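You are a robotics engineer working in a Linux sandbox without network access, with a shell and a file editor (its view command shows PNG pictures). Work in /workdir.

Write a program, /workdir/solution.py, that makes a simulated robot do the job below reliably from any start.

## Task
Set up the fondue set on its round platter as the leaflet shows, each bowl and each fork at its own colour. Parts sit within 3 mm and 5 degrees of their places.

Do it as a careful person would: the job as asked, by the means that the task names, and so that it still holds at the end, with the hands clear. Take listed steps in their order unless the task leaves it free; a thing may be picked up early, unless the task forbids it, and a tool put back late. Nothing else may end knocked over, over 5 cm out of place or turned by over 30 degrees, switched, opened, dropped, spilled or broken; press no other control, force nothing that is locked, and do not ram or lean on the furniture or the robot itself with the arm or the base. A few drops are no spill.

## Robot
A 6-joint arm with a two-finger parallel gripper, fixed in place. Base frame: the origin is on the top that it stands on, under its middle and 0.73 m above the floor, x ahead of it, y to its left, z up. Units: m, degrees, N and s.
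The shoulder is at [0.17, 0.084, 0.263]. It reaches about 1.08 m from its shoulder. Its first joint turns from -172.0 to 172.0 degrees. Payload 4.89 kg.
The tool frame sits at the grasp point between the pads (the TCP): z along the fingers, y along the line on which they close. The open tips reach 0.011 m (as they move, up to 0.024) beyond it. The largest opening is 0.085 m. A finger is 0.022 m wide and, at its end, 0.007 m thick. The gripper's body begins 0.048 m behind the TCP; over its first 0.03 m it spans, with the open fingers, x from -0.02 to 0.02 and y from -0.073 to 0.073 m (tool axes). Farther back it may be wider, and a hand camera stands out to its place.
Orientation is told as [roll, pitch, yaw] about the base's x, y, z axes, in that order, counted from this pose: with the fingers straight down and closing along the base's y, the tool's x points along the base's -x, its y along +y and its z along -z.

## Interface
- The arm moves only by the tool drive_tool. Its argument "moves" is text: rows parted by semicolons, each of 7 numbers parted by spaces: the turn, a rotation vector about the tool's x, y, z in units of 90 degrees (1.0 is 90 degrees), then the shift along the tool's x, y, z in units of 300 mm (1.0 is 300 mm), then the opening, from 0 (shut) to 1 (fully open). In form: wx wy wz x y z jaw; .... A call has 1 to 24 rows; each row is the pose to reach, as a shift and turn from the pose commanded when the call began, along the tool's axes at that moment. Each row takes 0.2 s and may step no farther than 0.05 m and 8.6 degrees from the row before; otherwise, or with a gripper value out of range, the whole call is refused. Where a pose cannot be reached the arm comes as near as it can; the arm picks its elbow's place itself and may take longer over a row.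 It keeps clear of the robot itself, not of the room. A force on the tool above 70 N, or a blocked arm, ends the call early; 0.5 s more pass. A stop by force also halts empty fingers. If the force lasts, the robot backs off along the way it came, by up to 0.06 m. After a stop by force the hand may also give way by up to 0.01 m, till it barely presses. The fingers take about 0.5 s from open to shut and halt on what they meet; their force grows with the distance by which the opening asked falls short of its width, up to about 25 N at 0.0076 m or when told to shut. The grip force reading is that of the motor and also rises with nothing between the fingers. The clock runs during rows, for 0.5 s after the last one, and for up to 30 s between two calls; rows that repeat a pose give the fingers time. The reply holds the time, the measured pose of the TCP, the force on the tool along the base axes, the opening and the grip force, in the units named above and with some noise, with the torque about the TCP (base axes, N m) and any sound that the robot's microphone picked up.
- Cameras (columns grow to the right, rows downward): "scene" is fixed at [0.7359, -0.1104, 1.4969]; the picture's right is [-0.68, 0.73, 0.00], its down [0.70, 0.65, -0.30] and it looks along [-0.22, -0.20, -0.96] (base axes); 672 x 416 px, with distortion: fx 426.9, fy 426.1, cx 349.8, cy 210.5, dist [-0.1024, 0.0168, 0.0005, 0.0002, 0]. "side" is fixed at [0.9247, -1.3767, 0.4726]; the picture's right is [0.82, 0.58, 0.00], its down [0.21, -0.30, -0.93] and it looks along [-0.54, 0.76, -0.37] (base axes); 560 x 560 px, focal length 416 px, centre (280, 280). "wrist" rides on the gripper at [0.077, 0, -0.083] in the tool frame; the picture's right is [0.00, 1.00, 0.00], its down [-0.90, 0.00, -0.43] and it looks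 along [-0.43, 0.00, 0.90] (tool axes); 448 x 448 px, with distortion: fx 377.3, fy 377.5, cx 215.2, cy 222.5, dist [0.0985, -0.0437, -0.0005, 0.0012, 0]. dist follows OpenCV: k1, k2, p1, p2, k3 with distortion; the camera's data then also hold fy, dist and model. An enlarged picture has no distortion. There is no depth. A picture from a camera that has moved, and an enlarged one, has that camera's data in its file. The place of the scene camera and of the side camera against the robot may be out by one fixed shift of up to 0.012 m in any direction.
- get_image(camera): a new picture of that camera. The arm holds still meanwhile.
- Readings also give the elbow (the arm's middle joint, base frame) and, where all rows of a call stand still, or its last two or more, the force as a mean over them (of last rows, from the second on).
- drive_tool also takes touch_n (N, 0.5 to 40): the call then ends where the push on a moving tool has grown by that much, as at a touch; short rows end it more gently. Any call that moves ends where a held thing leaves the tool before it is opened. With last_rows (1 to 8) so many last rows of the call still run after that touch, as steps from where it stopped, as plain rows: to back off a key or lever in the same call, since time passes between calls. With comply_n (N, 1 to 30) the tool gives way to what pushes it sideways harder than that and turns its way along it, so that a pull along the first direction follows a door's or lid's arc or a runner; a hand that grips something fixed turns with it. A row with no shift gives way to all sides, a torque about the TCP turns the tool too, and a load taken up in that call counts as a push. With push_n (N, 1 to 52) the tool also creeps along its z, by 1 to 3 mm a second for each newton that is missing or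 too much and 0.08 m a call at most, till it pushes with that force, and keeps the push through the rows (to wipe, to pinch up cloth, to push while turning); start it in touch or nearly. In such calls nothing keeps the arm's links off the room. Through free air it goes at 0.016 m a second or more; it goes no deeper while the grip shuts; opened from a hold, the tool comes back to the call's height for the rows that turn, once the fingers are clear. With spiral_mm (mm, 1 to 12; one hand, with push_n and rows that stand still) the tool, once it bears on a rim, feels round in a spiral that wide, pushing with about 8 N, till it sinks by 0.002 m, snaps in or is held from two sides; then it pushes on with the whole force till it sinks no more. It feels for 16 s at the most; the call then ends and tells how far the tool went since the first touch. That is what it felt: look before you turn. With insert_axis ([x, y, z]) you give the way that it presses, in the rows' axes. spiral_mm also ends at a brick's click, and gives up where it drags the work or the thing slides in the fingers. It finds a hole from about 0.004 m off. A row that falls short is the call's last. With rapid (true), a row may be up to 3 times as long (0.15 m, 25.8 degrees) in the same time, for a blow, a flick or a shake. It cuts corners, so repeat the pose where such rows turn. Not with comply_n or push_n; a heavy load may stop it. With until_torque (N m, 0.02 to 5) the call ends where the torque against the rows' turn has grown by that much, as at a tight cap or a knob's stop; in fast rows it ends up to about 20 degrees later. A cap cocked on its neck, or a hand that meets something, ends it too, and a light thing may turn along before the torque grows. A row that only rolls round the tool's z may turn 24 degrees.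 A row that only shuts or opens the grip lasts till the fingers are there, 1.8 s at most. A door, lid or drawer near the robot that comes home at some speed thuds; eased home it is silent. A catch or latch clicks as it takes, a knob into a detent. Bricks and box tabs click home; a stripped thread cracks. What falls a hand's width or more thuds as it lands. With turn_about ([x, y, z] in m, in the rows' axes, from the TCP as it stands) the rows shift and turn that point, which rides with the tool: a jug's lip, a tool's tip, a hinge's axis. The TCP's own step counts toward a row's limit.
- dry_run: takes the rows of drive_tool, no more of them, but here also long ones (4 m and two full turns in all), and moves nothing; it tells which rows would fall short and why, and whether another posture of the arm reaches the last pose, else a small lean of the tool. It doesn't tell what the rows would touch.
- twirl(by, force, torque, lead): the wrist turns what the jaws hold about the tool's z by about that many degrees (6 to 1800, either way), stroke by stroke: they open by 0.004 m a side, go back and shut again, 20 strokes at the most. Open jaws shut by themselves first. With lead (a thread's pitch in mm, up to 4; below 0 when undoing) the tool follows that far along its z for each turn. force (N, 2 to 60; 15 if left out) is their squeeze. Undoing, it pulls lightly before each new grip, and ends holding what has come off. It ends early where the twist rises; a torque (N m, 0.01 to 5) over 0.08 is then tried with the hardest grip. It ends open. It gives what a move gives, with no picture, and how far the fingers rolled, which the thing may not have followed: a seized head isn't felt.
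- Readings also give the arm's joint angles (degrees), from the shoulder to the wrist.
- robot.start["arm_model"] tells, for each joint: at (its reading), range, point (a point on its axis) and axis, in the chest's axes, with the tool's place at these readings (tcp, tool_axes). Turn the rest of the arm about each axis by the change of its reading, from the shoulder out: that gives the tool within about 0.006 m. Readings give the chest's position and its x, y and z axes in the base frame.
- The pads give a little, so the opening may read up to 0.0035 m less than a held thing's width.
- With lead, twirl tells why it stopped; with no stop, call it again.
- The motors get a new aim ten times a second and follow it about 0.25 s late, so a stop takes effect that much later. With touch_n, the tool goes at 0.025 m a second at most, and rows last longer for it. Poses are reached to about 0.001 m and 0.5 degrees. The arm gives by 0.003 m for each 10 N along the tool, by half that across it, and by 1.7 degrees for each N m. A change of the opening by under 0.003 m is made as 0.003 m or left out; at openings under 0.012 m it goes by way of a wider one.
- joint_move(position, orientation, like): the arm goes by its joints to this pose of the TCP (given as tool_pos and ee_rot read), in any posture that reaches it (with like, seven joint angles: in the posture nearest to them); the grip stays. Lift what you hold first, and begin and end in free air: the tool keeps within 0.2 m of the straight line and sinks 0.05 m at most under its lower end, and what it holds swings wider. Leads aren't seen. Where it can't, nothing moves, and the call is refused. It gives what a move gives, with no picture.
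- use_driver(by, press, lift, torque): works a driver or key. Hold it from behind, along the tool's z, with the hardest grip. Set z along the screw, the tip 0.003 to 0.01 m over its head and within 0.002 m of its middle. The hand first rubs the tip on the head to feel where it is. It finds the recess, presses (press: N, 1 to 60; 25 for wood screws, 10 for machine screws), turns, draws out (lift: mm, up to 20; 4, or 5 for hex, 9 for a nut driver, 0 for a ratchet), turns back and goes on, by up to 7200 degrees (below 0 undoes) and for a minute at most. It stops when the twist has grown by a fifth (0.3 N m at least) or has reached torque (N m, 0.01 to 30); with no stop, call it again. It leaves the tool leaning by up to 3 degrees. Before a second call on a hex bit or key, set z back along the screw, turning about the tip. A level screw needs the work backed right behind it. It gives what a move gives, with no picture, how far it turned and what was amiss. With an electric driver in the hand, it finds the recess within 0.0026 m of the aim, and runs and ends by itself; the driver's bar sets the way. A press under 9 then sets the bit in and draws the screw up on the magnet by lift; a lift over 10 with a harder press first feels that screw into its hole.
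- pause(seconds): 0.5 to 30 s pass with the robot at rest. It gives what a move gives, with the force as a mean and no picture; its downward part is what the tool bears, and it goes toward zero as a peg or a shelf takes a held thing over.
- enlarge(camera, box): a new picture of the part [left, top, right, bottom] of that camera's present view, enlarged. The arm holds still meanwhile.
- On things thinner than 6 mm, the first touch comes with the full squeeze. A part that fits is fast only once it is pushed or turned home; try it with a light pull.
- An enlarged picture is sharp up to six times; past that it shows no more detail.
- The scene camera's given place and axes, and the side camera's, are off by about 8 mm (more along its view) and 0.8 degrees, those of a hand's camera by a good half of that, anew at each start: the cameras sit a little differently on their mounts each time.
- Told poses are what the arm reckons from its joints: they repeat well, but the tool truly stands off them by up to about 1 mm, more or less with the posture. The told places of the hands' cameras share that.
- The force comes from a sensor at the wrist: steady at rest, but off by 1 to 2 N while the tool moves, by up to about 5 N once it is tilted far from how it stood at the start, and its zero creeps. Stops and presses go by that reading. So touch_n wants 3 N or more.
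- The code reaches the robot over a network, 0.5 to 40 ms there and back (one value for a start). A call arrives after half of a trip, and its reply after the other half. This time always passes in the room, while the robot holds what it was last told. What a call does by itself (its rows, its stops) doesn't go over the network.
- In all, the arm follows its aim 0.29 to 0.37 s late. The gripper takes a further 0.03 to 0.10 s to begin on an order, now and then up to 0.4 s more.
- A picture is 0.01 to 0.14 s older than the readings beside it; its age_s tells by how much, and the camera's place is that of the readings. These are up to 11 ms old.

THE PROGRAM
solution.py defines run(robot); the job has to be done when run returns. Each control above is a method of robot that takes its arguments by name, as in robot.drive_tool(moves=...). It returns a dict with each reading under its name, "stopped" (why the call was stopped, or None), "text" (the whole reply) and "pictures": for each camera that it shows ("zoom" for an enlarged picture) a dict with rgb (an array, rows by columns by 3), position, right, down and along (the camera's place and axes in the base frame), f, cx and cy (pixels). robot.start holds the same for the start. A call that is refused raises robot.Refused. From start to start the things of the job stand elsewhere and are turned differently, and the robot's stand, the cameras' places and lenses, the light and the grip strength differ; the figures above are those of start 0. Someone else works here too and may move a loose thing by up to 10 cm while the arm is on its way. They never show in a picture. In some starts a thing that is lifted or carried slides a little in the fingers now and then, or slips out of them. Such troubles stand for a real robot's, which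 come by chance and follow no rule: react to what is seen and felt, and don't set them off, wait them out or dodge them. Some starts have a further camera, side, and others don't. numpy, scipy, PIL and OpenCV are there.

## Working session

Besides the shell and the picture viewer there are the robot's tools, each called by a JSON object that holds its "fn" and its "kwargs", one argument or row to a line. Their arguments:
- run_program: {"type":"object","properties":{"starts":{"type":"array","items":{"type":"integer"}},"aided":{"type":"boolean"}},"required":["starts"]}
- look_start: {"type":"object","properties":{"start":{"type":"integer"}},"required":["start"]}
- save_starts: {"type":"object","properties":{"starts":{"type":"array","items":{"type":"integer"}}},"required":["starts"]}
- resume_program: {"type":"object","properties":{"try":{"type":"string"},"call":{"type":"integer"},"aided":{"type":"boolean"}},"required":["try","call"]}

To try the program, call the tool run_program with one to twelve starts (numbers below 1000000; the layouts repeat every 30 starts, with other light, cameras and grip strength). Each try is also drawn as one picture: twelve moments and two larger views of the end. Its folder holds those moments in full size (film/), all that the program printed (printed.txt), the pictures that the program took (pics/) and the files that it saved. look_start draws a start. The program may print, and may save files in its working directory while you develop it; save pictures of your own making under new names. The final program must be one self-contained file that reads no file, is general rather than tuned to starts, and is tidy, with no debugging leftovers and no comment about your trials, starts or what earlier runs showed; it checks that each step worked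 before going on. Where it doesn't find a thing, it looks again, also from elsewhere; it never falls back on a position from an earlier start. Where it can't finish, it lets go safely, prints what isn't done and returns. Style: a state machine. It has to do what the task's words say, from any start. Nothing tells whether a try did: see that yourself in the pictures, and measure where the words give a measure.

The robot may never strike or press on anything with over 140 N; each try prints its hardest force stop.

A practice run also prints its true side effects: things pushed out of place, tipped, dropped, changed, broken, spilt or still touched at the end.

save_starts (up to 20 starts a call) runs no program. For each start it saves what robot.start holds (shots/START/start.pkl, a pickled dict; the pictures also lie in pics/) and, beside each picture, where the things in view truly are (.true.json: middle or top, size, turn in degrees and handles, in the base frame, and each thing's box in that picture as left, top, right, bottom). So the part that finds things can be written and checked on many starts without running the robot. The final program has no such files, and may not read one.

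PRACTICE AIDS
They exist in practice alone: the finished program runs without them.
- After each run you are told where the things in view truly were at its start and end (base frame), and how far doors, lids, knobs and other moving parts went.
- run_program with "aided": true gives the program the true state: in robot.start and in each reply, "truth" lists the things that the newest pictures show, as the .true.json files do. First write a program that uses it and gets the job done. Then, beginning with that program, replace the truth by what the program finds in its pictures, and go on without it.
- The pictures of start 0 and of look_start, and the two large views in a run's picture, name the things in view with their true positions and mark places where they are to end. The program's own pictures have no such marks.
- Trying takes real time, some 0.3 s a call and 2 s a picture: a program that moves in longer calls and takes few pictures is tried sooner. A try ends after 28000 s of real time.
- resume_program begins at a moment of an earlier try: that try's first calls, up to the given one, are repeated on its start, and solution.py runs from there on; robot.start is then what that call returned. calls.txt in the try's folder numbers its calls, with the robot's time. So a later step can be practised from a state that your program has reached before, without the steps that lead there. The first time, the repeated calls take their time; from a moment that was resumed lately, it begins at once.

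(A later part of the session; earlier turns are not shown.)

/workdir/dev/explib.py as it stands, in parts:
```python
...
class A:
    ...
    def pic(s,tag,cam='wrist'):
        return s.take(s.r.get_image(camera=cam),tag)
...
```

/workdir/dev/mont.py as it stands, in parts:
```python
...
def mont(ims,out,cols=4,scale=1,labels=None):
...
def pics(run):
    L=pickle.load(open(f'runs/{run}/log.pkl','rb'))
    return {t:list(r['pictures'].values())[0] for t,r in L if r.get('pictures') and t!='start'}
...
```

View /workdir/tmp/a.png

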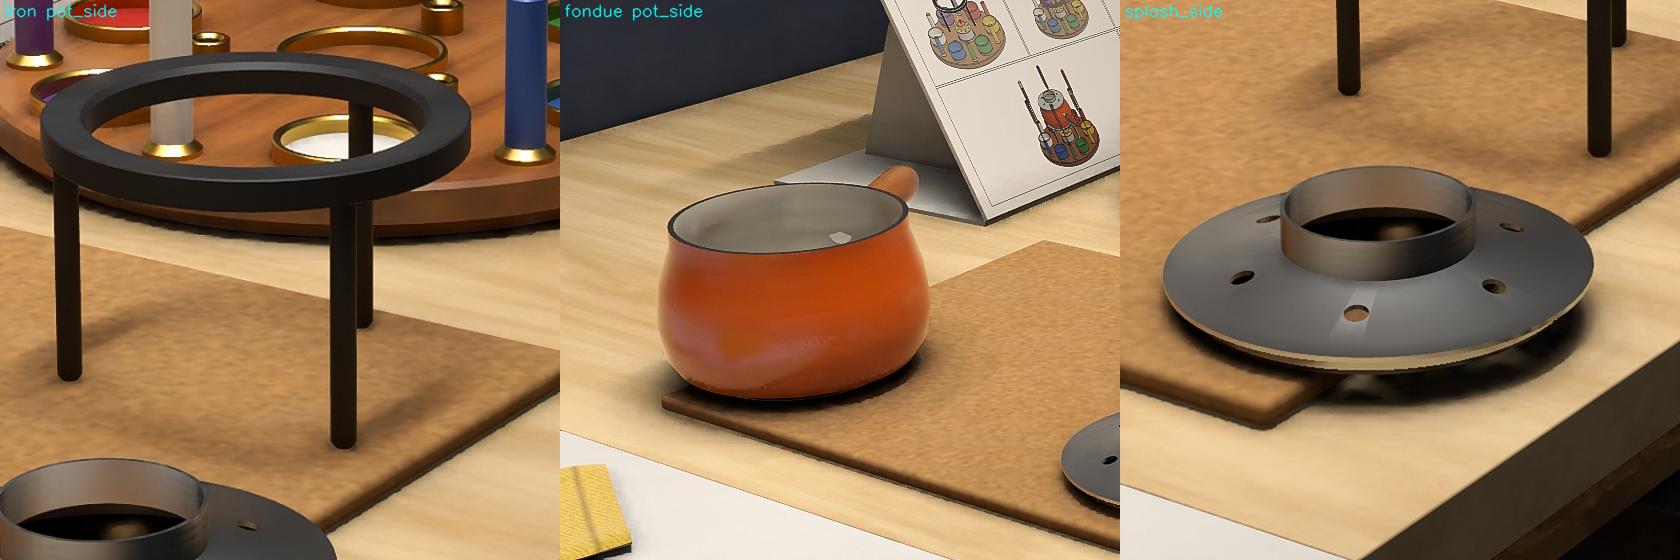

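View /workdir/tmp/b.png

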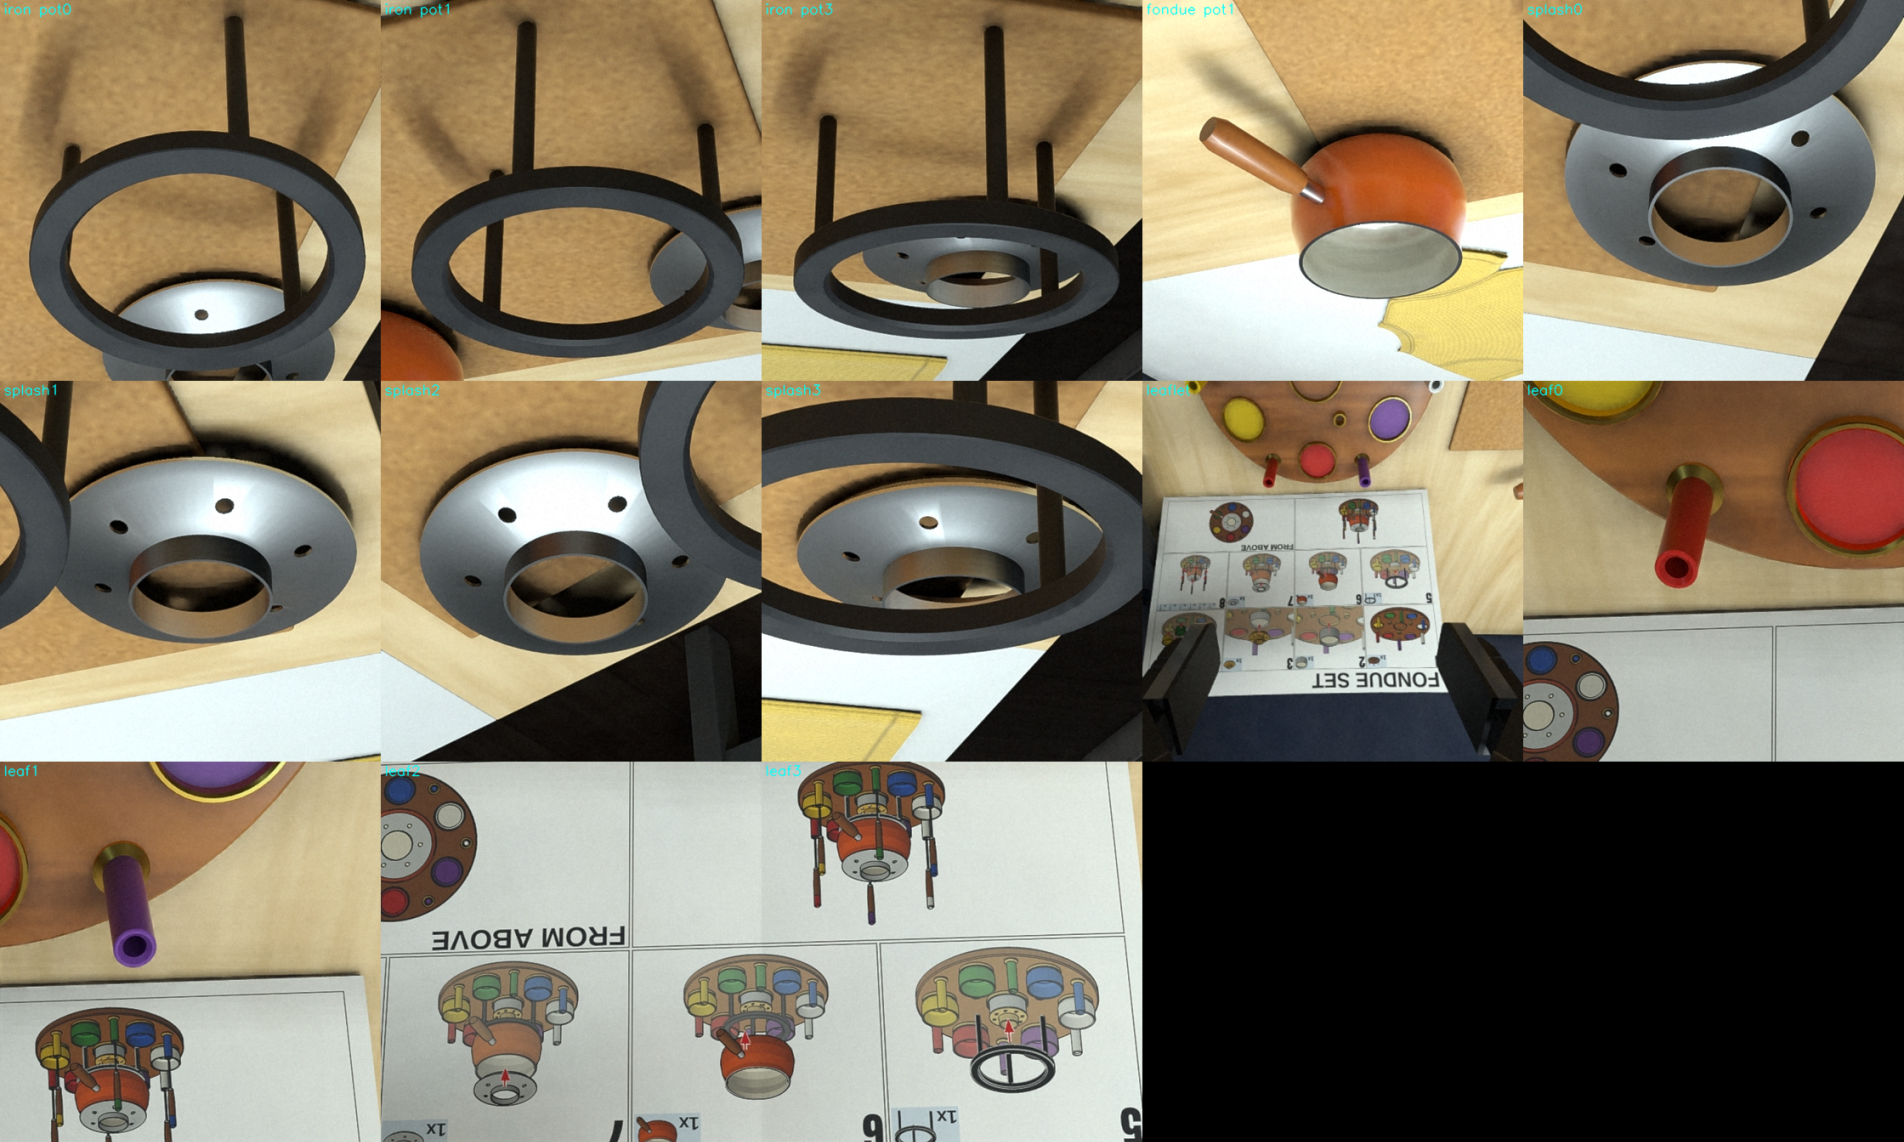

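```bash
cd /workdir
cat > dev/fit.py <<'E'
import numpy as np, cv2, pickle
from scipy.spatial.transform import Rotation as Rot
from scipy.optimize import least_squares
from scipy.ndimage import map_coordinates
def project(pic,X,corr=np.zeros(6)):
    M=np.array([pic['right'],pic['down'],pic['along']]); U,_,V=np.linalg.svd(M); M=U@V
    v=((X-pic['position'])@M.T-corr[:3])@Rot.from_rotvec(corr[3:]).as_matrix()
    x,y=v[...,0]/v[...,2],v[...,1]/v[...,2]
    if 'dist' in pic:
        k1,k2,p1,p2,k3=pic['dist']; r=np.minimum(x*x+y*y,1.5); g=1+k1*r+k2*r*r+k3*r**3
        x,y=x*g+2*p1*x*y+p2*(r+2*x*x),y*g+p1*(r+2*y*y)+2*p2*x*y
    return np.stack([pic['f']*x+pic['cx'],pic.get('fy',pic['f'])*y+pic['cy']],-1)-0.5
def circle(c,r,n=48,R=np.eye(3),d=0):
    t=np.arange(n)*2*np.pi/n+d
    return np.array(c)+r*np.stack([np.cos(t),np.sin(t),0*t],1)@R.T
def match(pic,uv,nrm,rng):
    if 'g' not in pic: pic['g']=cv2.GaussianBlur(np.sqrt(pic['rgb'].astype(np.float32))*16,(0,0),0.7)
    s=np.arange(-rng-1,rng+1.01,0.5); P=uv[:,None]+s[None,:,None]*nrm[:,None]
    v=cv2.remap(pic['g'],P[...,0].astype(np.float32),P[...,1].astype(np.float32),cv2.INTER_LINEAR)
    g=np.linalg.norm(v[:,2:]-v[:,:-2],axis=2); s=s[1:-1]
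    pk=(g[:,1:-1]>=g[:,:-2])&(g[:,1:-1]>g[:,2:])
    sc=g[:,1:-1]*pk*np.exp(-.5*(s[1:-1]/rng*1.5)**2); k=sc.argmax(1)+1; i=np.arange(len(k))
    a,b,c=g[i,k-1],g[i,k],g[i,k+1]; off=s[k]+0.25*(a-c)/np.minimum(a-2*b+c,-1e-6)
    H,W=pic['rgb'].shape[:2]
    ok=(sc.max(1)>4)&(uv>rng+2).all(1)&(uv<[W-rng-2,H-rng-2]).all(1)
    return uv+off[:,None]*nrm,ok
def fit(pics,model,x0,free,ranges,corrs=None,verbose=True):
    """model(x,d)->points ; x dict"""
    x=dict(x0)
    def cor(x,p): return np.array([x.get(f"{p.get('cam','w')}{i}",0) for i in range(6)])
    for rng in ranges:
        obs=[]
        for p in pics:
            uv=project(p,model(x,0,p),cor(x,p)); t=project(p,model(x,1e-3,p),cor(x,p))-uv
            n=np.stack([t[:,1],-t[:,0]],1); n/=np.linalg.norm(n,axis=1)[:,None]+1e-12
            mm=p['f']/np.linalg.norm(model(x,0,p).mean(0)-p['position'])/1000
            e,ok=match(p,uv,n,max(1.0,round(rng*mm))); obs.append((e,n,ok))
        def res(v):
            y=dict(x); y.update(zip(free,v))
            return np.concatenate([((project(p,model(y,0,p),cor(y,p))-e)*n).sum(1)[ok] for p,(e,n,ok) in zip(pics,obs)])
        s=least_squares(res,[x[k] for k in free],loss='cauchy',f_scale=0.5,x_scale=1e-3,max_nfev=15); x.update(zip(free,s.x))
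    if verbose: print('med res px',np.median(abs(s.fun)).round(2),len(s.fun),{k:round(float(x[k])*1000,2) for k in free})
    return x
def overlay(p,X,x,k=2):
    im=cv2.resize(p['rgb'],None,fx=k,fy=k,interpolation=cv2.INTER_CUBIC)
    for u in (project(p,X,np.array([x.get(f"{p.get('cam','w')}{i}",0) for i in range(6)]))+.5)*k-.5:
        if abs(u).max()<5000: cv2.circle(im,tuple(int(round(a*16)) for a in u),14,(0,255,255),-1,cv2.LINE_AA,4)
    return im
E
cat > dev/m_plat.py <<'E'
import sys; sys.path.insert(0,'dev')
from fit import *; from mont import *
P=pics('006_start5')
def at(x,r,a,z): a=np.radians(a)+x['yaw']; return [x['x']+r*np.cos(a),x['y']+r*np.sin(a),z]
def tubes(x,d,p=None): return np.vstack([circle(at(x,x['Rt'],60*k,x['zt']),x['rti'],16,d=d) for k in range(6)])
def model(x,d,p=None):
    L=[tubes(x,d)]
    for k in range(6):
        L+=[circle(at(x,x['Rs'],30+60*k,x['zs']),x[r],32,d=d) for r in ('rsi','rso')]+[circle(at(x,x['Rt'],60*k,x['zt']),x['rto'],16,d=d)]
    for k in range(3): L+=[circle(at(x,x['Rk'],120*k,x['zk']),x[r],16,d=d) for r in ('rki','rko')]
    L+=[circle(at(x,0,0,x['zc']),x[r],48,d=d) for r in ('rci','rco')]
    L+=[circle(at(x,0,0,x['zp']),x['rp'],96,d=d)]
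    return np.vstack(L)
x=dict(x=.301,y=-.483,yaw=np.radians(86),Rt=.127,zt=.082,rti=.004,rto=.007,Rs=.110,zs=.024,rsi=.0235,rso=.0265,Rk=.06,zk=.028,rki=.005,rko=.008,zc=.024,rci=.030,rco=.033,zp=.018,rp=.143,**{f'w{i}':0 for i in range(6)})
full=[p for t,p in P.items() if 'z' not in t]
W=[f'w{i}' for i in range(6)]
big=lambda x,d,p=None:model(x,d)[-96:]
x=fit(full,big,x,['w0','w1','w3','w4','zp'],[10,8,6,4,3])
x=fit(full,model,x,['x','y','yaw','Rt','Rs','Rk','zs','zp']+W,[4,3,3,2,2,1.5])
x=fit(list(P.values()),model,x,[k for k in x if k!='zt'],[1.5,1.5,1,1,1])
pickle.dump(x,open('tmp/plat.pkl','wb'))
mont([overlay(P[t],model(x,0),x) for t in ('platz0_0','platz-180_2')],'tmp/a.png',2)
E
python3 dev/m_plat.py
```

```text
med res px 0.75 823 {'w0': 12.77, 'w1': -12.39, 'w3': -13.48, 'w4': -29.48, 'zp': 17.4}
med res px 0.43 6918 {'x': 302.61, 'y': -482.89, 'yaw': 1514.2, 'Rt': 123.34, 'Rs': 106.29, 'Rk': 59.03, 'zs': 23.61, 'zp': 19.85, 'w0': 1.02, 'w1': -2.33, 'w2': -3.66, 'w3': 6.75, 'w4': -2.53, 'w5': -0.85}
med res px 0.4 8606 {'x': 302.64, 'y': -482.95, 'yaw': 1510.5, 'Rt': 126.4, 'rti': 3.84, 'rto': 7.4, 'Rs': 108.58, 'zs': 22.87, 'rsi': 24.3, 'rso': 26.88, 'Rk': 60.1, 'zk': 27.71, 'rki': 5.93, 'rko': 8.41, 'zc': 24.36, 'rci': 31.2, 'rco': 33.62, 'zp': 19.75, 'rp': 145.8, 'w0': 1.18, 'w1': -3.52, 'w2': -11.81, 'w3': 4.29, 'w4': -2.91, 'w5': 3.03}
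```

View /workdir/tmp/a.png

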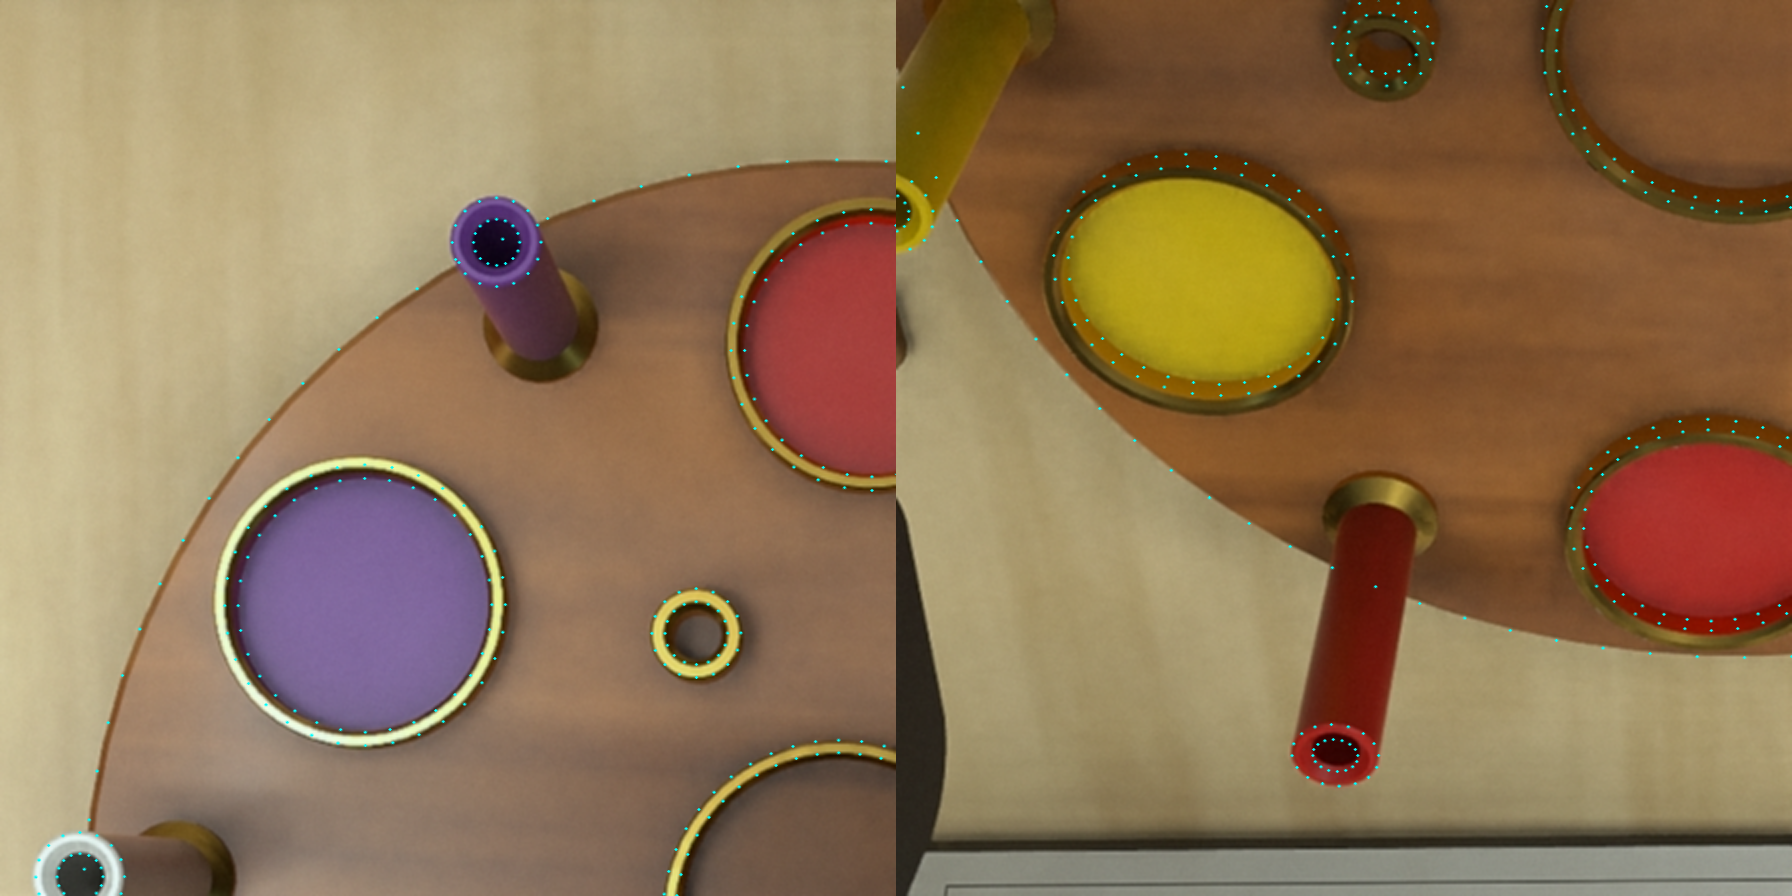

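```bash
cd /workdir; ls; ls dev runs; cat dev/explib.py
```

```text
dev
pics
runs
shots
solution.py
start0
tmp
dev:
explib.py
fit.py
m_plat.py
mont.py

runs:
002_start1
004_start5
005_start5
006_start5
007_start1
007_start5
007_start8
007_start9
008_start1
009_start1
010_start1
011_start1
012_start6
import numpy as np, cv2, pickle, time
from scipy.spatial.transform import Rotation as Rot
R0=np.diag([-1.,1,-1])
DOWN=np.array([0,0,-1.])
def rot(yaw=0,pitch=0,roll=0): return Rot.from_euler('xyz',[roll,pitch,yaw],degrees=True).as_matrix()@R0
def ori(yaw,lean=0,toward=0):
    """wrist leans by `lean` toward azimuth `toward`"""
    t=np.radians(toward)
    return Rot.from_rotvec(np.radians(lean)*np.array([-np.sin(t),np.cos(t),0])).as_matrix()@rot(yaw)
def split(R):
    z=R[:,2]; ax=np.cross(DOWN,z); s=np.linalg.norm(ax)
    v=ax/s*np.arctan2(s,DOWN@z) if s>1e-9 else np.zeros(3)
    M=Rot.from_rotvec(-v).as_matrix()@R@R0
    return v,np.degrees(np.arctan2(M[1,0],M[0,0]))
def wrap(a): return (a+180)%360-180
def ik(p,R):
    z=R[:,2]; W=p-0.242*z-[0.06,0,0.263]
    j1=np.arctan2(W[1],W[0])-np.arcsin(0.134/np.hypot(W[0],W[1]))
    u=np.array([np.cos(j1),np.sin(j1),0]); n=np.array([-u[1],u[0],0])
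    a=np.cross(z,n); a/=np.linalg.norm(a)
    W1=W-0.1*a; r,h=W1@u,W1[2]; d=np.hypot(r,h)
    j4=np.arccos(np.clip((d*d-.425**2-.392**2)/(2*.425*.392),-1,1))
    j2=np.arctan2(r,h)-np.arctan2(.392*np.sin(j4),.425+.392*np.cos(j4))
    j5=j2+j4+np.arctan2(a[2],a@u)
    j6=np.arccos(-z@n)
    j7=np.arctan2(R[:,1]@a,-R[:,0]@a)
    b=np.array([0.06,0,0.263])
    return np.degrees([j1,j2,j4,j5,np.pi-j6,j7]),dict(W=W+b,W1=W1+b,F=W1+b-0.127*n,a=a,n=n)
CAMP=np.array([0.077,0,-0.083]); CAMA=np.array([-0.431,0,0.9024])
class A:
    def __init__(s,robot):
        s.r=robot; s.log=[]; s.take(robot.start,'start'); s.p,s.R=s.mp,s.mR; s.jaw=min(1,s.last['finger_gap']/0.085)
    def take(s,r,tag):
        if 'tool_pos' in r:
            s.last=r; s.mp=np.array(r['tool_pos']); e=r['ee_rot']; s.mR=rot(e[2],e[1],e[0])
        s.log.append((tag,r)); return r
    def T(s,n):
        return [t for t in s.last['truth'] if t['name'].startswith(n)][0]
    def go(s,p=None,R=None,jaw=None,step=0.045,hold=0,tag='go',quiet=True,**kw):
        p=s.p if p is None else np.array(p,float); R=s.R if R is None else R
        if jaw is not None: s.jaw=jaw
        while True:
            v0,y0=split(s.R); v1,y1=split(R); q0=ik(s.p,s.R)[0]; q1=ik(p,R)[0]
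            y0=q0[0]-q0[5]+wrap(y0-q0[0]+q0[5]); y1=q1[0]-q1[5]+wrap(y1-q1[0]+q1[5])
            ang=abs(y1-y0)+np.degrees(np.linalg.norm(v1-v0))
            n=max(1,int(np.ceil(max(np.linalg.norm(p-s.p)/step,ang/8))))
            m=min(n,24-hold,n if ang<165 else 20)
            rows=[]
            for k in list(range(1,m+1))+[m]*hold:
                f=k/n; Rk=Rot.from_rotvec(v0+f*(v1-v0)).as_matrix()@rot(y0+f*(y1-y0))
                rows.append(' '.join(f'{v:.5f}' for v in [*Rot.from_matrix(s.R.T@Rk).as_rotvec(degrees=True)/90,*(s.R.T@(p-s.p)*f/.3),s.jaw]))
            t=time.time()
            r=s.take(s.r.drive_tool(moves=';'.join(rows),**kw),tag)
            if not r['stopped']:
                s.p,s.R=s.p+f*(p-s.p),Rk
                if np.linalg.norm(s.p-s.mp)>0.015: print('short',s.p,s.mp,r['text'][-300:]); s.p,s.R=s.mp,s.mR; return r
            elif "row's line" in r['stopped']:
                d=p-s.p; s.p=s.p+d*((s.mp-s.p)@d)/(d@d)
            else: s.p,s.R=s.mp,s.mR
            if not quiet or r['stopped']:
                print(tag,'t',r['time_s'],'p',r['tool_pos'],'rot',r['ee_rot'],'F',r['force'],'T',r['torque'],'gap',r['finger_gap'],r['gripper_force'],'stop',(r['stopped'] or '')[:90])
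            if m==n or r['stopped']: return r
    def view(s,target,dist,yaw,off,**kw):
        R=rot(yaw)@Rot.from_euler('y',25.53-off,degrees=True).as_matrix()
        cam=np.array(target)-dist*(R@CAMA)
        return s.go(cam-R@CAMP,R,**kw)
    def pic(s,tag,cam='wrist'):
        return s.take(s.r.get_image(camera=cam),tag)
    def zoom(s,tag,box,cam='wrist'):
        return s.take(s.r.enlarge(camera=cam,box=[int(b) for b in box]),tag)
    def zoomat(s,tag,X,size,cam='wrist'):
        c=s.r.start['pictures'][cam]
        if cam=='wrist':
            pos=s.p+s.R@CAMP; M=np.array([[0,1,0],[-.9024,0,-.431],CAMA])@s.R.T
        else: pos=c['position']; M=np.array([c['right'],c['down'],c['along']])
        v=M@(np.array(X)-pos); u=c['f']*v[:2]/v[2]+[c['cx'],c['cy']]; h=c['f']*size/2/v[2]
        H,W=c['rgb'].shape[:2]
        return s.zoom(tag,np.clip([u[0]-h,u[1]-h,u[0]+h,u[1]+h],0,[W,H,W,H]),cam)
    def save(s): pickle.dump(s.log,open('log.pkl','wb'))
```

```bash
cd /workdir; cat dev/fit.py; cat dev/m_plat.py; cat dev/mont.py; cat solution.py | tail -80
```

```text
import numpy as np, cv2, pickle
from scipy.spatial.transform import Rotation as Rot
from scipy.optimize import least_squares
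from scipy.ndimage import map_coordinates
def project(pic,X,corr=np.zeros(6)):
    M=np.array([pic['right'],pic['down'],pic['along']]); U,_,V=np.linalg.svd(M); M=U@V
    v=((X-pic['position'])@M.T-corr[:3])@Rot.from_rotvec(corr[3:]).as_matrix()
    x,y=v[...,0]/v[...,2],v[...,1]/v[...,2]
    if 'dist' in pic:
        k1,k2,p1,p2,k3=pic['dist']; r=np.minimum(x*x+y*y,1.5); g=1+k1*r+k2*r*r+k3*r**3
        x,y=x*g+2*p1*x*y+p2*(r+2*x*x),y*g+p1*(r+2*y*y)+2*p2*x*y
    return np.stack([pic['f']*x+pic['cx'],pic.get('fy',pic['f'])*y+pic['cy']],-1)-0.5
def circle(c,r,n=48,R=np.eye(3),d=0):
    t=np.arange(n)*2*np.pi/n+d
    return np.array(c)+r*np.stack([np.cos(t),np.sin(t),0*t],1)@R.T
def match(pic,uv,nrm,rng):
    if 'g' not in pic: pic['g']=cv2.GaussianBlur(np.sqrt(pic['rgb'].astype(np.float32))*16,(0,0),0.7)
    s=np.arange(-rng-1,rng+1.01,0.5); P=uv[:,None]+s[None,:,None]*nrm[:,None]
    v=cv2.remap(pic['g'],P[...,0].astype(np.float32),P[...,1].astype(np.float32),cv2.INTER_LINEAR)
    g=np.linalg.norm(v[:,2:]-v[:,:-2],axis=2); s=s[1:-1]
    pk=(g[:,1:-1]>=g[:,:-2])&(g[:,1:-1]>g[:,2:])
    sc=g[:,1:-1]*pk*np.exp(-.5*(s[1:-1]/rng*1.5)**2); k=sc.argmax(1)+1; i=np.arange(len(k))
    a,b,c=g[i,k-1],g[i,k],g[i,k+1]; off=s[k]+0.25*(a-c)/np.minimum(a-2*b+c,-1e-6)
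    H,W=pic['rgb'].shape[:2]
    ok=(sc.max(1)>4)&(uv>rng+2).all(1)&(uv<[W-rng-2,H-rng-2]).all(1)
    return uv+off[:,None]*nrm,ok
def fit(pics,model,x0,free,ranges,corrs=None,verbose=True):
    """model(x,d)->points ; x dict"""
    x=dict(x0)
    def cor(x,p): return np.array([x.get(f"{p.get('cam','w')}{i}",0) for i in range(6)])
    for rng in ranges:
        obs=[]
        for p in pics:
            uv=project(p,model(x,0,p),cor(x,p)); t=project(p,model(x,1e-3,p),cor(x,p))-uv
            n=np.stack([t[:,1],-t[:,0]],1); n/=np.linalg.norm(n,axis=1)[:,None]+1e-12
            mm=p['f']/np.linalg.norm(model(x,0,p).mean(0)-p['position'])/1000
            e,ok=match(p,uv,n,max(1.0,round(rng*mm))); obs.append((e,n,ok))
        def res(v):
            y=dict(x); y.update(zip(free,v))
            return np.concatenate([((project(p,model(y,0,p),cor(y,p))-e)*n).sum(1)[ok] for p,(e,n,ok) in zip(pics,obs)])
        s=least_squares(res,[x[k] for k in free],loss='cauchy',f_scale=0.5,x_scale=1e-3,max_nfev=15); x.update(zip(free,s.x))
    if verbose: print('med res px',np.median(abs(s.fun)).round(2),len(s.fun),{k:round(float(x[k])*1000,2) for k in free})
    return x
def overlay(p,X,x,k=2):
    im=cv2.resize(p['rgb'],None,fx=k,fy=k,interpolation=cv2.INTER_CUBIC)
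    for u in (project(p,X,np.array([x.get(f"{p.get('cam','w')}{i}",0) for i in range(6)]))+.5)*k-.5:
        if abs(u).max()<5000: cv2.circle(im,tuple(int(round(a*16)) for a in u),14,(0,255,255),-1,cv2.LINE_AA,4)
    return im
import sys; sys.path.insert(0,'dev')
from fit import *; from mont import *
P=pics('006_start5')
def at(x,r,a,z): a=np.radians(a)+x['yaw']; return [x['x']+r*np.cos(a),x['y']+r*np.sin(a),z]
def tubes(x,d,p=None): return np.vstack([circle(at(x,x['Rt'],60*k,x['zt']),x['rti'],16,d=d) for k in range(6)])
def model(x,d,p=None):
    L=[tubes(x,d)]
    for k in range(6):
        L+=[circle(at(x,x['Rs'],30+60*k,x['zs']),x[r],32,d=d) for r in ('rsi','rso')]+[circle(at(x,x['Rt'],60*k,x['zt']),x['rto'],16,d=d)]
    for k in range(3): L+=[circle(at(x,x['Rk'],120*k,x['zk']),x[r],16,d=d) for r in ('rki','rko')]
    L+=[circle(at(x,0,0,x['zc']),x[r],48,d=d) for r in ('rci','rco')]
    L+=[circle(at(x,0,0,x['zp']),x['rp'],96,d=d)]
    return np.vstack(L)
x=dict(x=.301,y=-.483,yaw=np.radians(86),Rt=.127,zt=.082,rti=.004,rto=.007,Rs=.110,zs=.024,rsi=.0235,rso=.0265,Rk=.06,zk=.028,rki=.005,rko=.008,zc=.024,rci=.030,rco=.033,zp=.018,rp=.143,**{f'w{i}':0 for i in range(6)})
full=[p for t,p in P.items() if 'z' not in t]
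W=[f'w{i}' for i in range(6)]
big=lambda x,d,p=None:model(x,d)[-96:]
x=fit(full,big,x,['w0','w1','w3','w4','zp'],[10,8,6,4,3])
x=fit(full,model,x,['x','y','yaw','Rt','Rs','Rk','zs','zp']+W,[4,3,3,2,2,1.5])
x=fit(list(P.values()),model,x,[k for k in x if k!='zt'],[1.5,1.5,1,1,1])
pickle.dump(x,open('tmp/plat.pkl','wb'))
mont([overlay(P[t],model(x,0),x) for t in ('platz0_0','platz-180_2')],'tmp/a.png',2)
import cv2,numpy as np,pickle,sys
def mont(ims,out,cols=4,scale=1,labels=None):
    h=max(i.shape[0] for i in ims); w=max(i.shape[1] for i in ims)
    rows=-(-len(ims)//cols); M=np.zeros((rows*h,cols*w,3),np.uint8)
    for k,i in enumerate(ims):
        i=np.ascontiguousarray(i).copy()
        if i.ndim==2: i=np.dstack([i]*3)
        if labels: cv2.putText(i,str(labels[k]),(4,16),0,.55,(0,255,255),1,cv2.LINE_AA)
        M[k//cols*h:k//cols*h+i.shape[0],k%cols*w:k%cols*w+i.shape[1]]=i
    if scale!=1: M=cv2.resize(M,None,fx=scale,fy=scale,interpolation=cv2.INTER_AREA if scale<1 else cv2.INTER_CUBIC)
    cv2.imwrite(out,M[...,::-1])
def pics(run):
    L=pickle.load(open(f'runs/{run}/log.pkl','rb'))
    return {t:list(r['pictures'].values())[0] for t,r in L if r.get('pictures') and t!='start'}
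if __name__=='__main__':
    P=pics(sys.argv[1]); tags=sys.argv[4:] or list(P)
    mont([P[t]['rgb'] for t in tags],sys.argv[2],int(sys.argv[3]),labels=tags)
    def __init__(s,robot):
        s.r=robot; s.log=[]; s.take(robot.start,'start'); s.p,s.R=s.mp,s.mR; s.jaw=min(1,s.last['finger_gap']/0.085)
    def take(s,r,tag):
        if 'tool_pos' in r:
            s.last=r; s.mp=np.array(r['tool_pos']); e=r['ee_rot']; s.mR=rot(e[2],e[1],e[0])
        s.log.append((tag,r)); return r
    def T(s,n):
        return [t for t in s.last['truth'] if t['name'].startswith(n)][0]
    def go(s,p=None,R=None,jaw=None,step=0.045,hold=0,tag='go',quiet=True,**kw):
        p=s.p if p is None else np.array(p,float); R=s.R if R is None else R
        if jaw is not None: s.jaw=jaw
        while True:
            v0,y0=split(s.R); v1,y1=split(R); q0=ik(s.p,s.R)[0]; q1=ik(p,R)[0]
            y0=q0[0]-q0[5]+wrap(y0-q0[0]+q0[5]); y1=q1[0]-q1[5]+wrap(y1-q1[0]+q1[5])
            ang=abs(y1-y0)+np.degrees(np.linalg.norm(v1-v0))
            n=max(1,int(np.ceil(max(np.linalg.norm(p-s.p)/step,ang/8))))
            m=min(n,24-hold,n if ang<165 else 20)
            rows=[]
            for k in list(range(1,m+1))+[m]*hold:
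                f=k/n; Rk=Rot.from_rotvec(v0+f*(v1-v0)).as_matrix()@rot(y0+f*(y1-y0))
                rows.append(' '.join(f'{v:.5f}' for v in [*Rot.from_matrix(s.R.T@Rk).as_rotvec(degrees=True)/90,*(s.R.T@(p-s.p)*f/.3),s.jaw]))
            t=time.time()
            r=s.take(s.r.drive_tool(moves=';'.join(rows),**kw),tag)
            if not r['stopped']:
                s.p,s.R=s.p+f*(p-s.p),Rk
                if np.linalg.norm(s.p-s.mp)>0.015: print('short',s.p,s.mp,r['text'][-300:]); s.p,s.R=s.mp,s.mR; return r
            elif "row's line" in r['stopped']:
                d=p-s.p; s.p=s.p+d*((s.mp-s.p)@d)/(d@d)
            else: s.p,s.R=s.mp,s.mR
            if not quiet or r['stopped']:
                print(tag,'t',r['time_s'],'p',r['tool_pos'],'rot',r['ee_rot'],'F',r['force'],'T',r['torque'],'gap',r['finger_gap'],r['gripper_force'],'stop',(r['stopped'] or '')[:90])
            if m==n or r['stopped']: return r
    def view(s,target,dist,yaw,off,**kw):
        R=rot(yaw)@Rot.from_euler('y',25.53-off,degrees=True).as_matrix()
        cam=np.array(target)-dist*(R@CAMA)
        return s.go(cam-R@CAMP,R,**kw)
    def pic(s,tag,cam='wrist'):
        return s.take(s.r.get_image(camera=cam),tag)
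    def zoom(s,tag,box,cam='wrist'):
        return s.take(s.r.enlarge(camera=cam,box=[int(b) for b in box]),tag)
    def zoomat(s,tag,X,size,cam='wrist'):
        c=s.r.start['pictures'][cam]
        if cam=='wrist':
            pos=s.p+s.R@CAMP; M=np.array([[0,1,0],[-.9024,0,-.431],CAMA])@s.R.T
        else: pos=c['position']; M=np.array([c['right'],c['down'],c['along']])
        v=M@(np.array(X)-pos); u=c['f']*v[:2]/v[2]+[c['cx'],c['cy']]; h=c['f']*size/2/v[2]
        H,W=c['rgb'].shape[:2]
        return s.zoom(tag,np.clip([u[0]-h,u[1]-h,u[0]+h,u[1]+h],0,[W,H,W,H]),cam)
    def save(s): pickle.dump(s.log,open('log.pkl','wb'))
def run(robot):
    a=A(robot)
    def st(): return [a.T(n)['centre'][:2] for n in ('green fondue','yellow fondue','blue sauce','burner top')]
    g=np.array(a.T('green fondue')['centre']); y=np.array(a.T('yellow fondue')['centre']); m=(g+y)/2
    a.go([0.5,0.15,0.35])
    for n in ['iron pot','fondue pot','splash']:
        t=a.T(n); c=np.array(t['centre']); s=max(t['size'])*1.3
        for cam in ('side','scene'): a.zoomat(f'{n}_{cam}',c,s,cam)
    R=ori(0,65,0)
    a.go([m[0]+0.15,m[1],0.3],R,jaw=0.052/0.085)
    a.go([m[0]+0.08,m[1],0.094],R)
    a.go([m[0]-0.014,m[1],0.094],R,step=0.02); print(st())
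    a.go([m[0]-0.014,m[1],0.07],R,touch_n=3,quiet=False)
    p=a.p.copy()
    for k in range(4):
        a.go(p+[0.024*(k+1),0,0],R,step=0.004,quiet=False); print(st())
    a.go(a.p+[0,0,0.012])
    a.go(a.p+[0.1,0,0.05]); print(st())
    a.go([0.55,-0.15,0.35],rot(0),jaw=1)
    for n in ['iron pot','fondue pot','splash']:
        t=a.T(n); c=np.array(t['centre']); s=max(t['size'])*1.2
        for k,(yaw,off,d) in enumerate([(-75,45,0.45),(-110,55,0.45),(-40,50,0.45),(-75,65,0.5)]):
            R=rot(yaw)@Rot.from_euler('y',25.53-off,degrees=True).as_matrix(); p=c-d*(R@CAMA)-R@CAMP
            q=ik(p,R)[0]
            if q[2]<25 or q[0]<-97: print('skip',n,k,q.round()); continue
            a.go(p,R,hold=2)
            a.zoomat(f'{n}{k}',c,s)
    a.view([0.0,-0.48,0.1],0.5,-180,45,hold=2); a.pic('leaflet')
    for i,b in enumerate([(100,60,220,180),(220,60,340,180),(100,140,220,260),(220,140,340,260)]): a.zoom(f'leaf{i}',b)
    print(st())
    a.save()
```

View /workdir/start0/pics/000_scene.png

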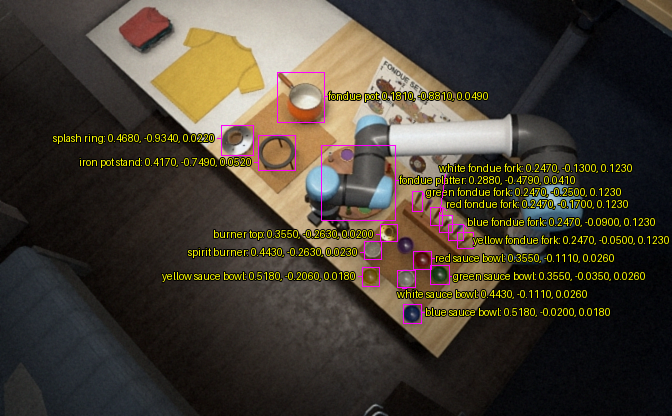

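```bash
cd /workdir; python3 -c "
import sys; sys.path.insert(0,'dev')
from mont import *
for r in ['006_start5','009_start1','010_start1','011_start1','012_start6']:
    P=pics(r); print(r,[(t,p['rgb'].shape[:2]) for t,p in P.items()])
"; python3 dev/mont.py 012_start6 tmp/a.png 4
```

```text
006_start5 [('plat0_0', (448, 448)), ('platz0_0', (448, 448)), ('platz0_1', (448, 448)), ('platz0_2', (448, 448)), ('platz0_3', (448, 448)), ('plat-90_0', (448, 448)), ('plat-180_0', (448, 448)), ('plat-180_30', (448, 448)), ('platz-180_0', (448, 448)), ('platz-180_1', (448, 448)), ('platz-180_2', (448, 448)), ('platz-180_3', (448, 448)), ('plat-120_30', (448, 448)), ('plat-60_25', (448, 448)), ('plat0_25', (448, 448)), ('plat60_25', (448, 448)), ('plat60_0', (448, 448))]
009_start1 [('tray', (448, 448)), ('tray45', (448, 448)), ('side0', (560, 560)), ('side1', (560, 560))]
010_start1 [('grip35_1', (560, 560)), ('w1', (448, 448)), ('grip35_0.5', (560, 560)), ('w0.5', (448, 448)), ('grip35_0', (560, 560)), ('w0', (448, 448)), ('grip-55_1', (560, 560))]
011_start1 [('front', (448, 448)), ('s0', (560, 560)), ('hook', (448, 448)), ('s1', (560, 560)), ('s2', (560, 560)), ('spirit burner0', (448, 448)), ('spirit burner1', (448, 448)), ('burner top0', (448, 448)), ('burner top1', (448, 448)), ('red sauce0', (448, 448)), ('red sauce1', (448, 448)), ('iron pot0', (448, 448)), ('iron pot1', (448, 448)), ('fondue pot0', (448, 448)), ('fondue pot1', (448, 448)), ('splash0', (448, 448)), ('splash1', (448, 448))]
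012_start6 [('iron pot_side', (560, 560)), ('iron pot_scene', (416, 672)), ('fondue pot_side', (560, 560)), ('fondue pot_scene', (416, 672)), ('splash_side', (560, 560)), ('splash_scene', (416, 672)), ('iron pot0', (448, 448)), ('iron pot1', (448, 448)), ('iron pot3', (448, 448)), ('fondue pot1', (448, 448)), ('splash0', (448, 448)), ('splash1', (448, 448)), ('splash2', (448, 448)), ('splash3', (448, 448)), ('leaflet', (448, 448)), ('leaf0', (448, 448)), ('leaf1', (448, 448)), ('leaf2', (448, 448)), ('leaf3', (448, 448))]
```

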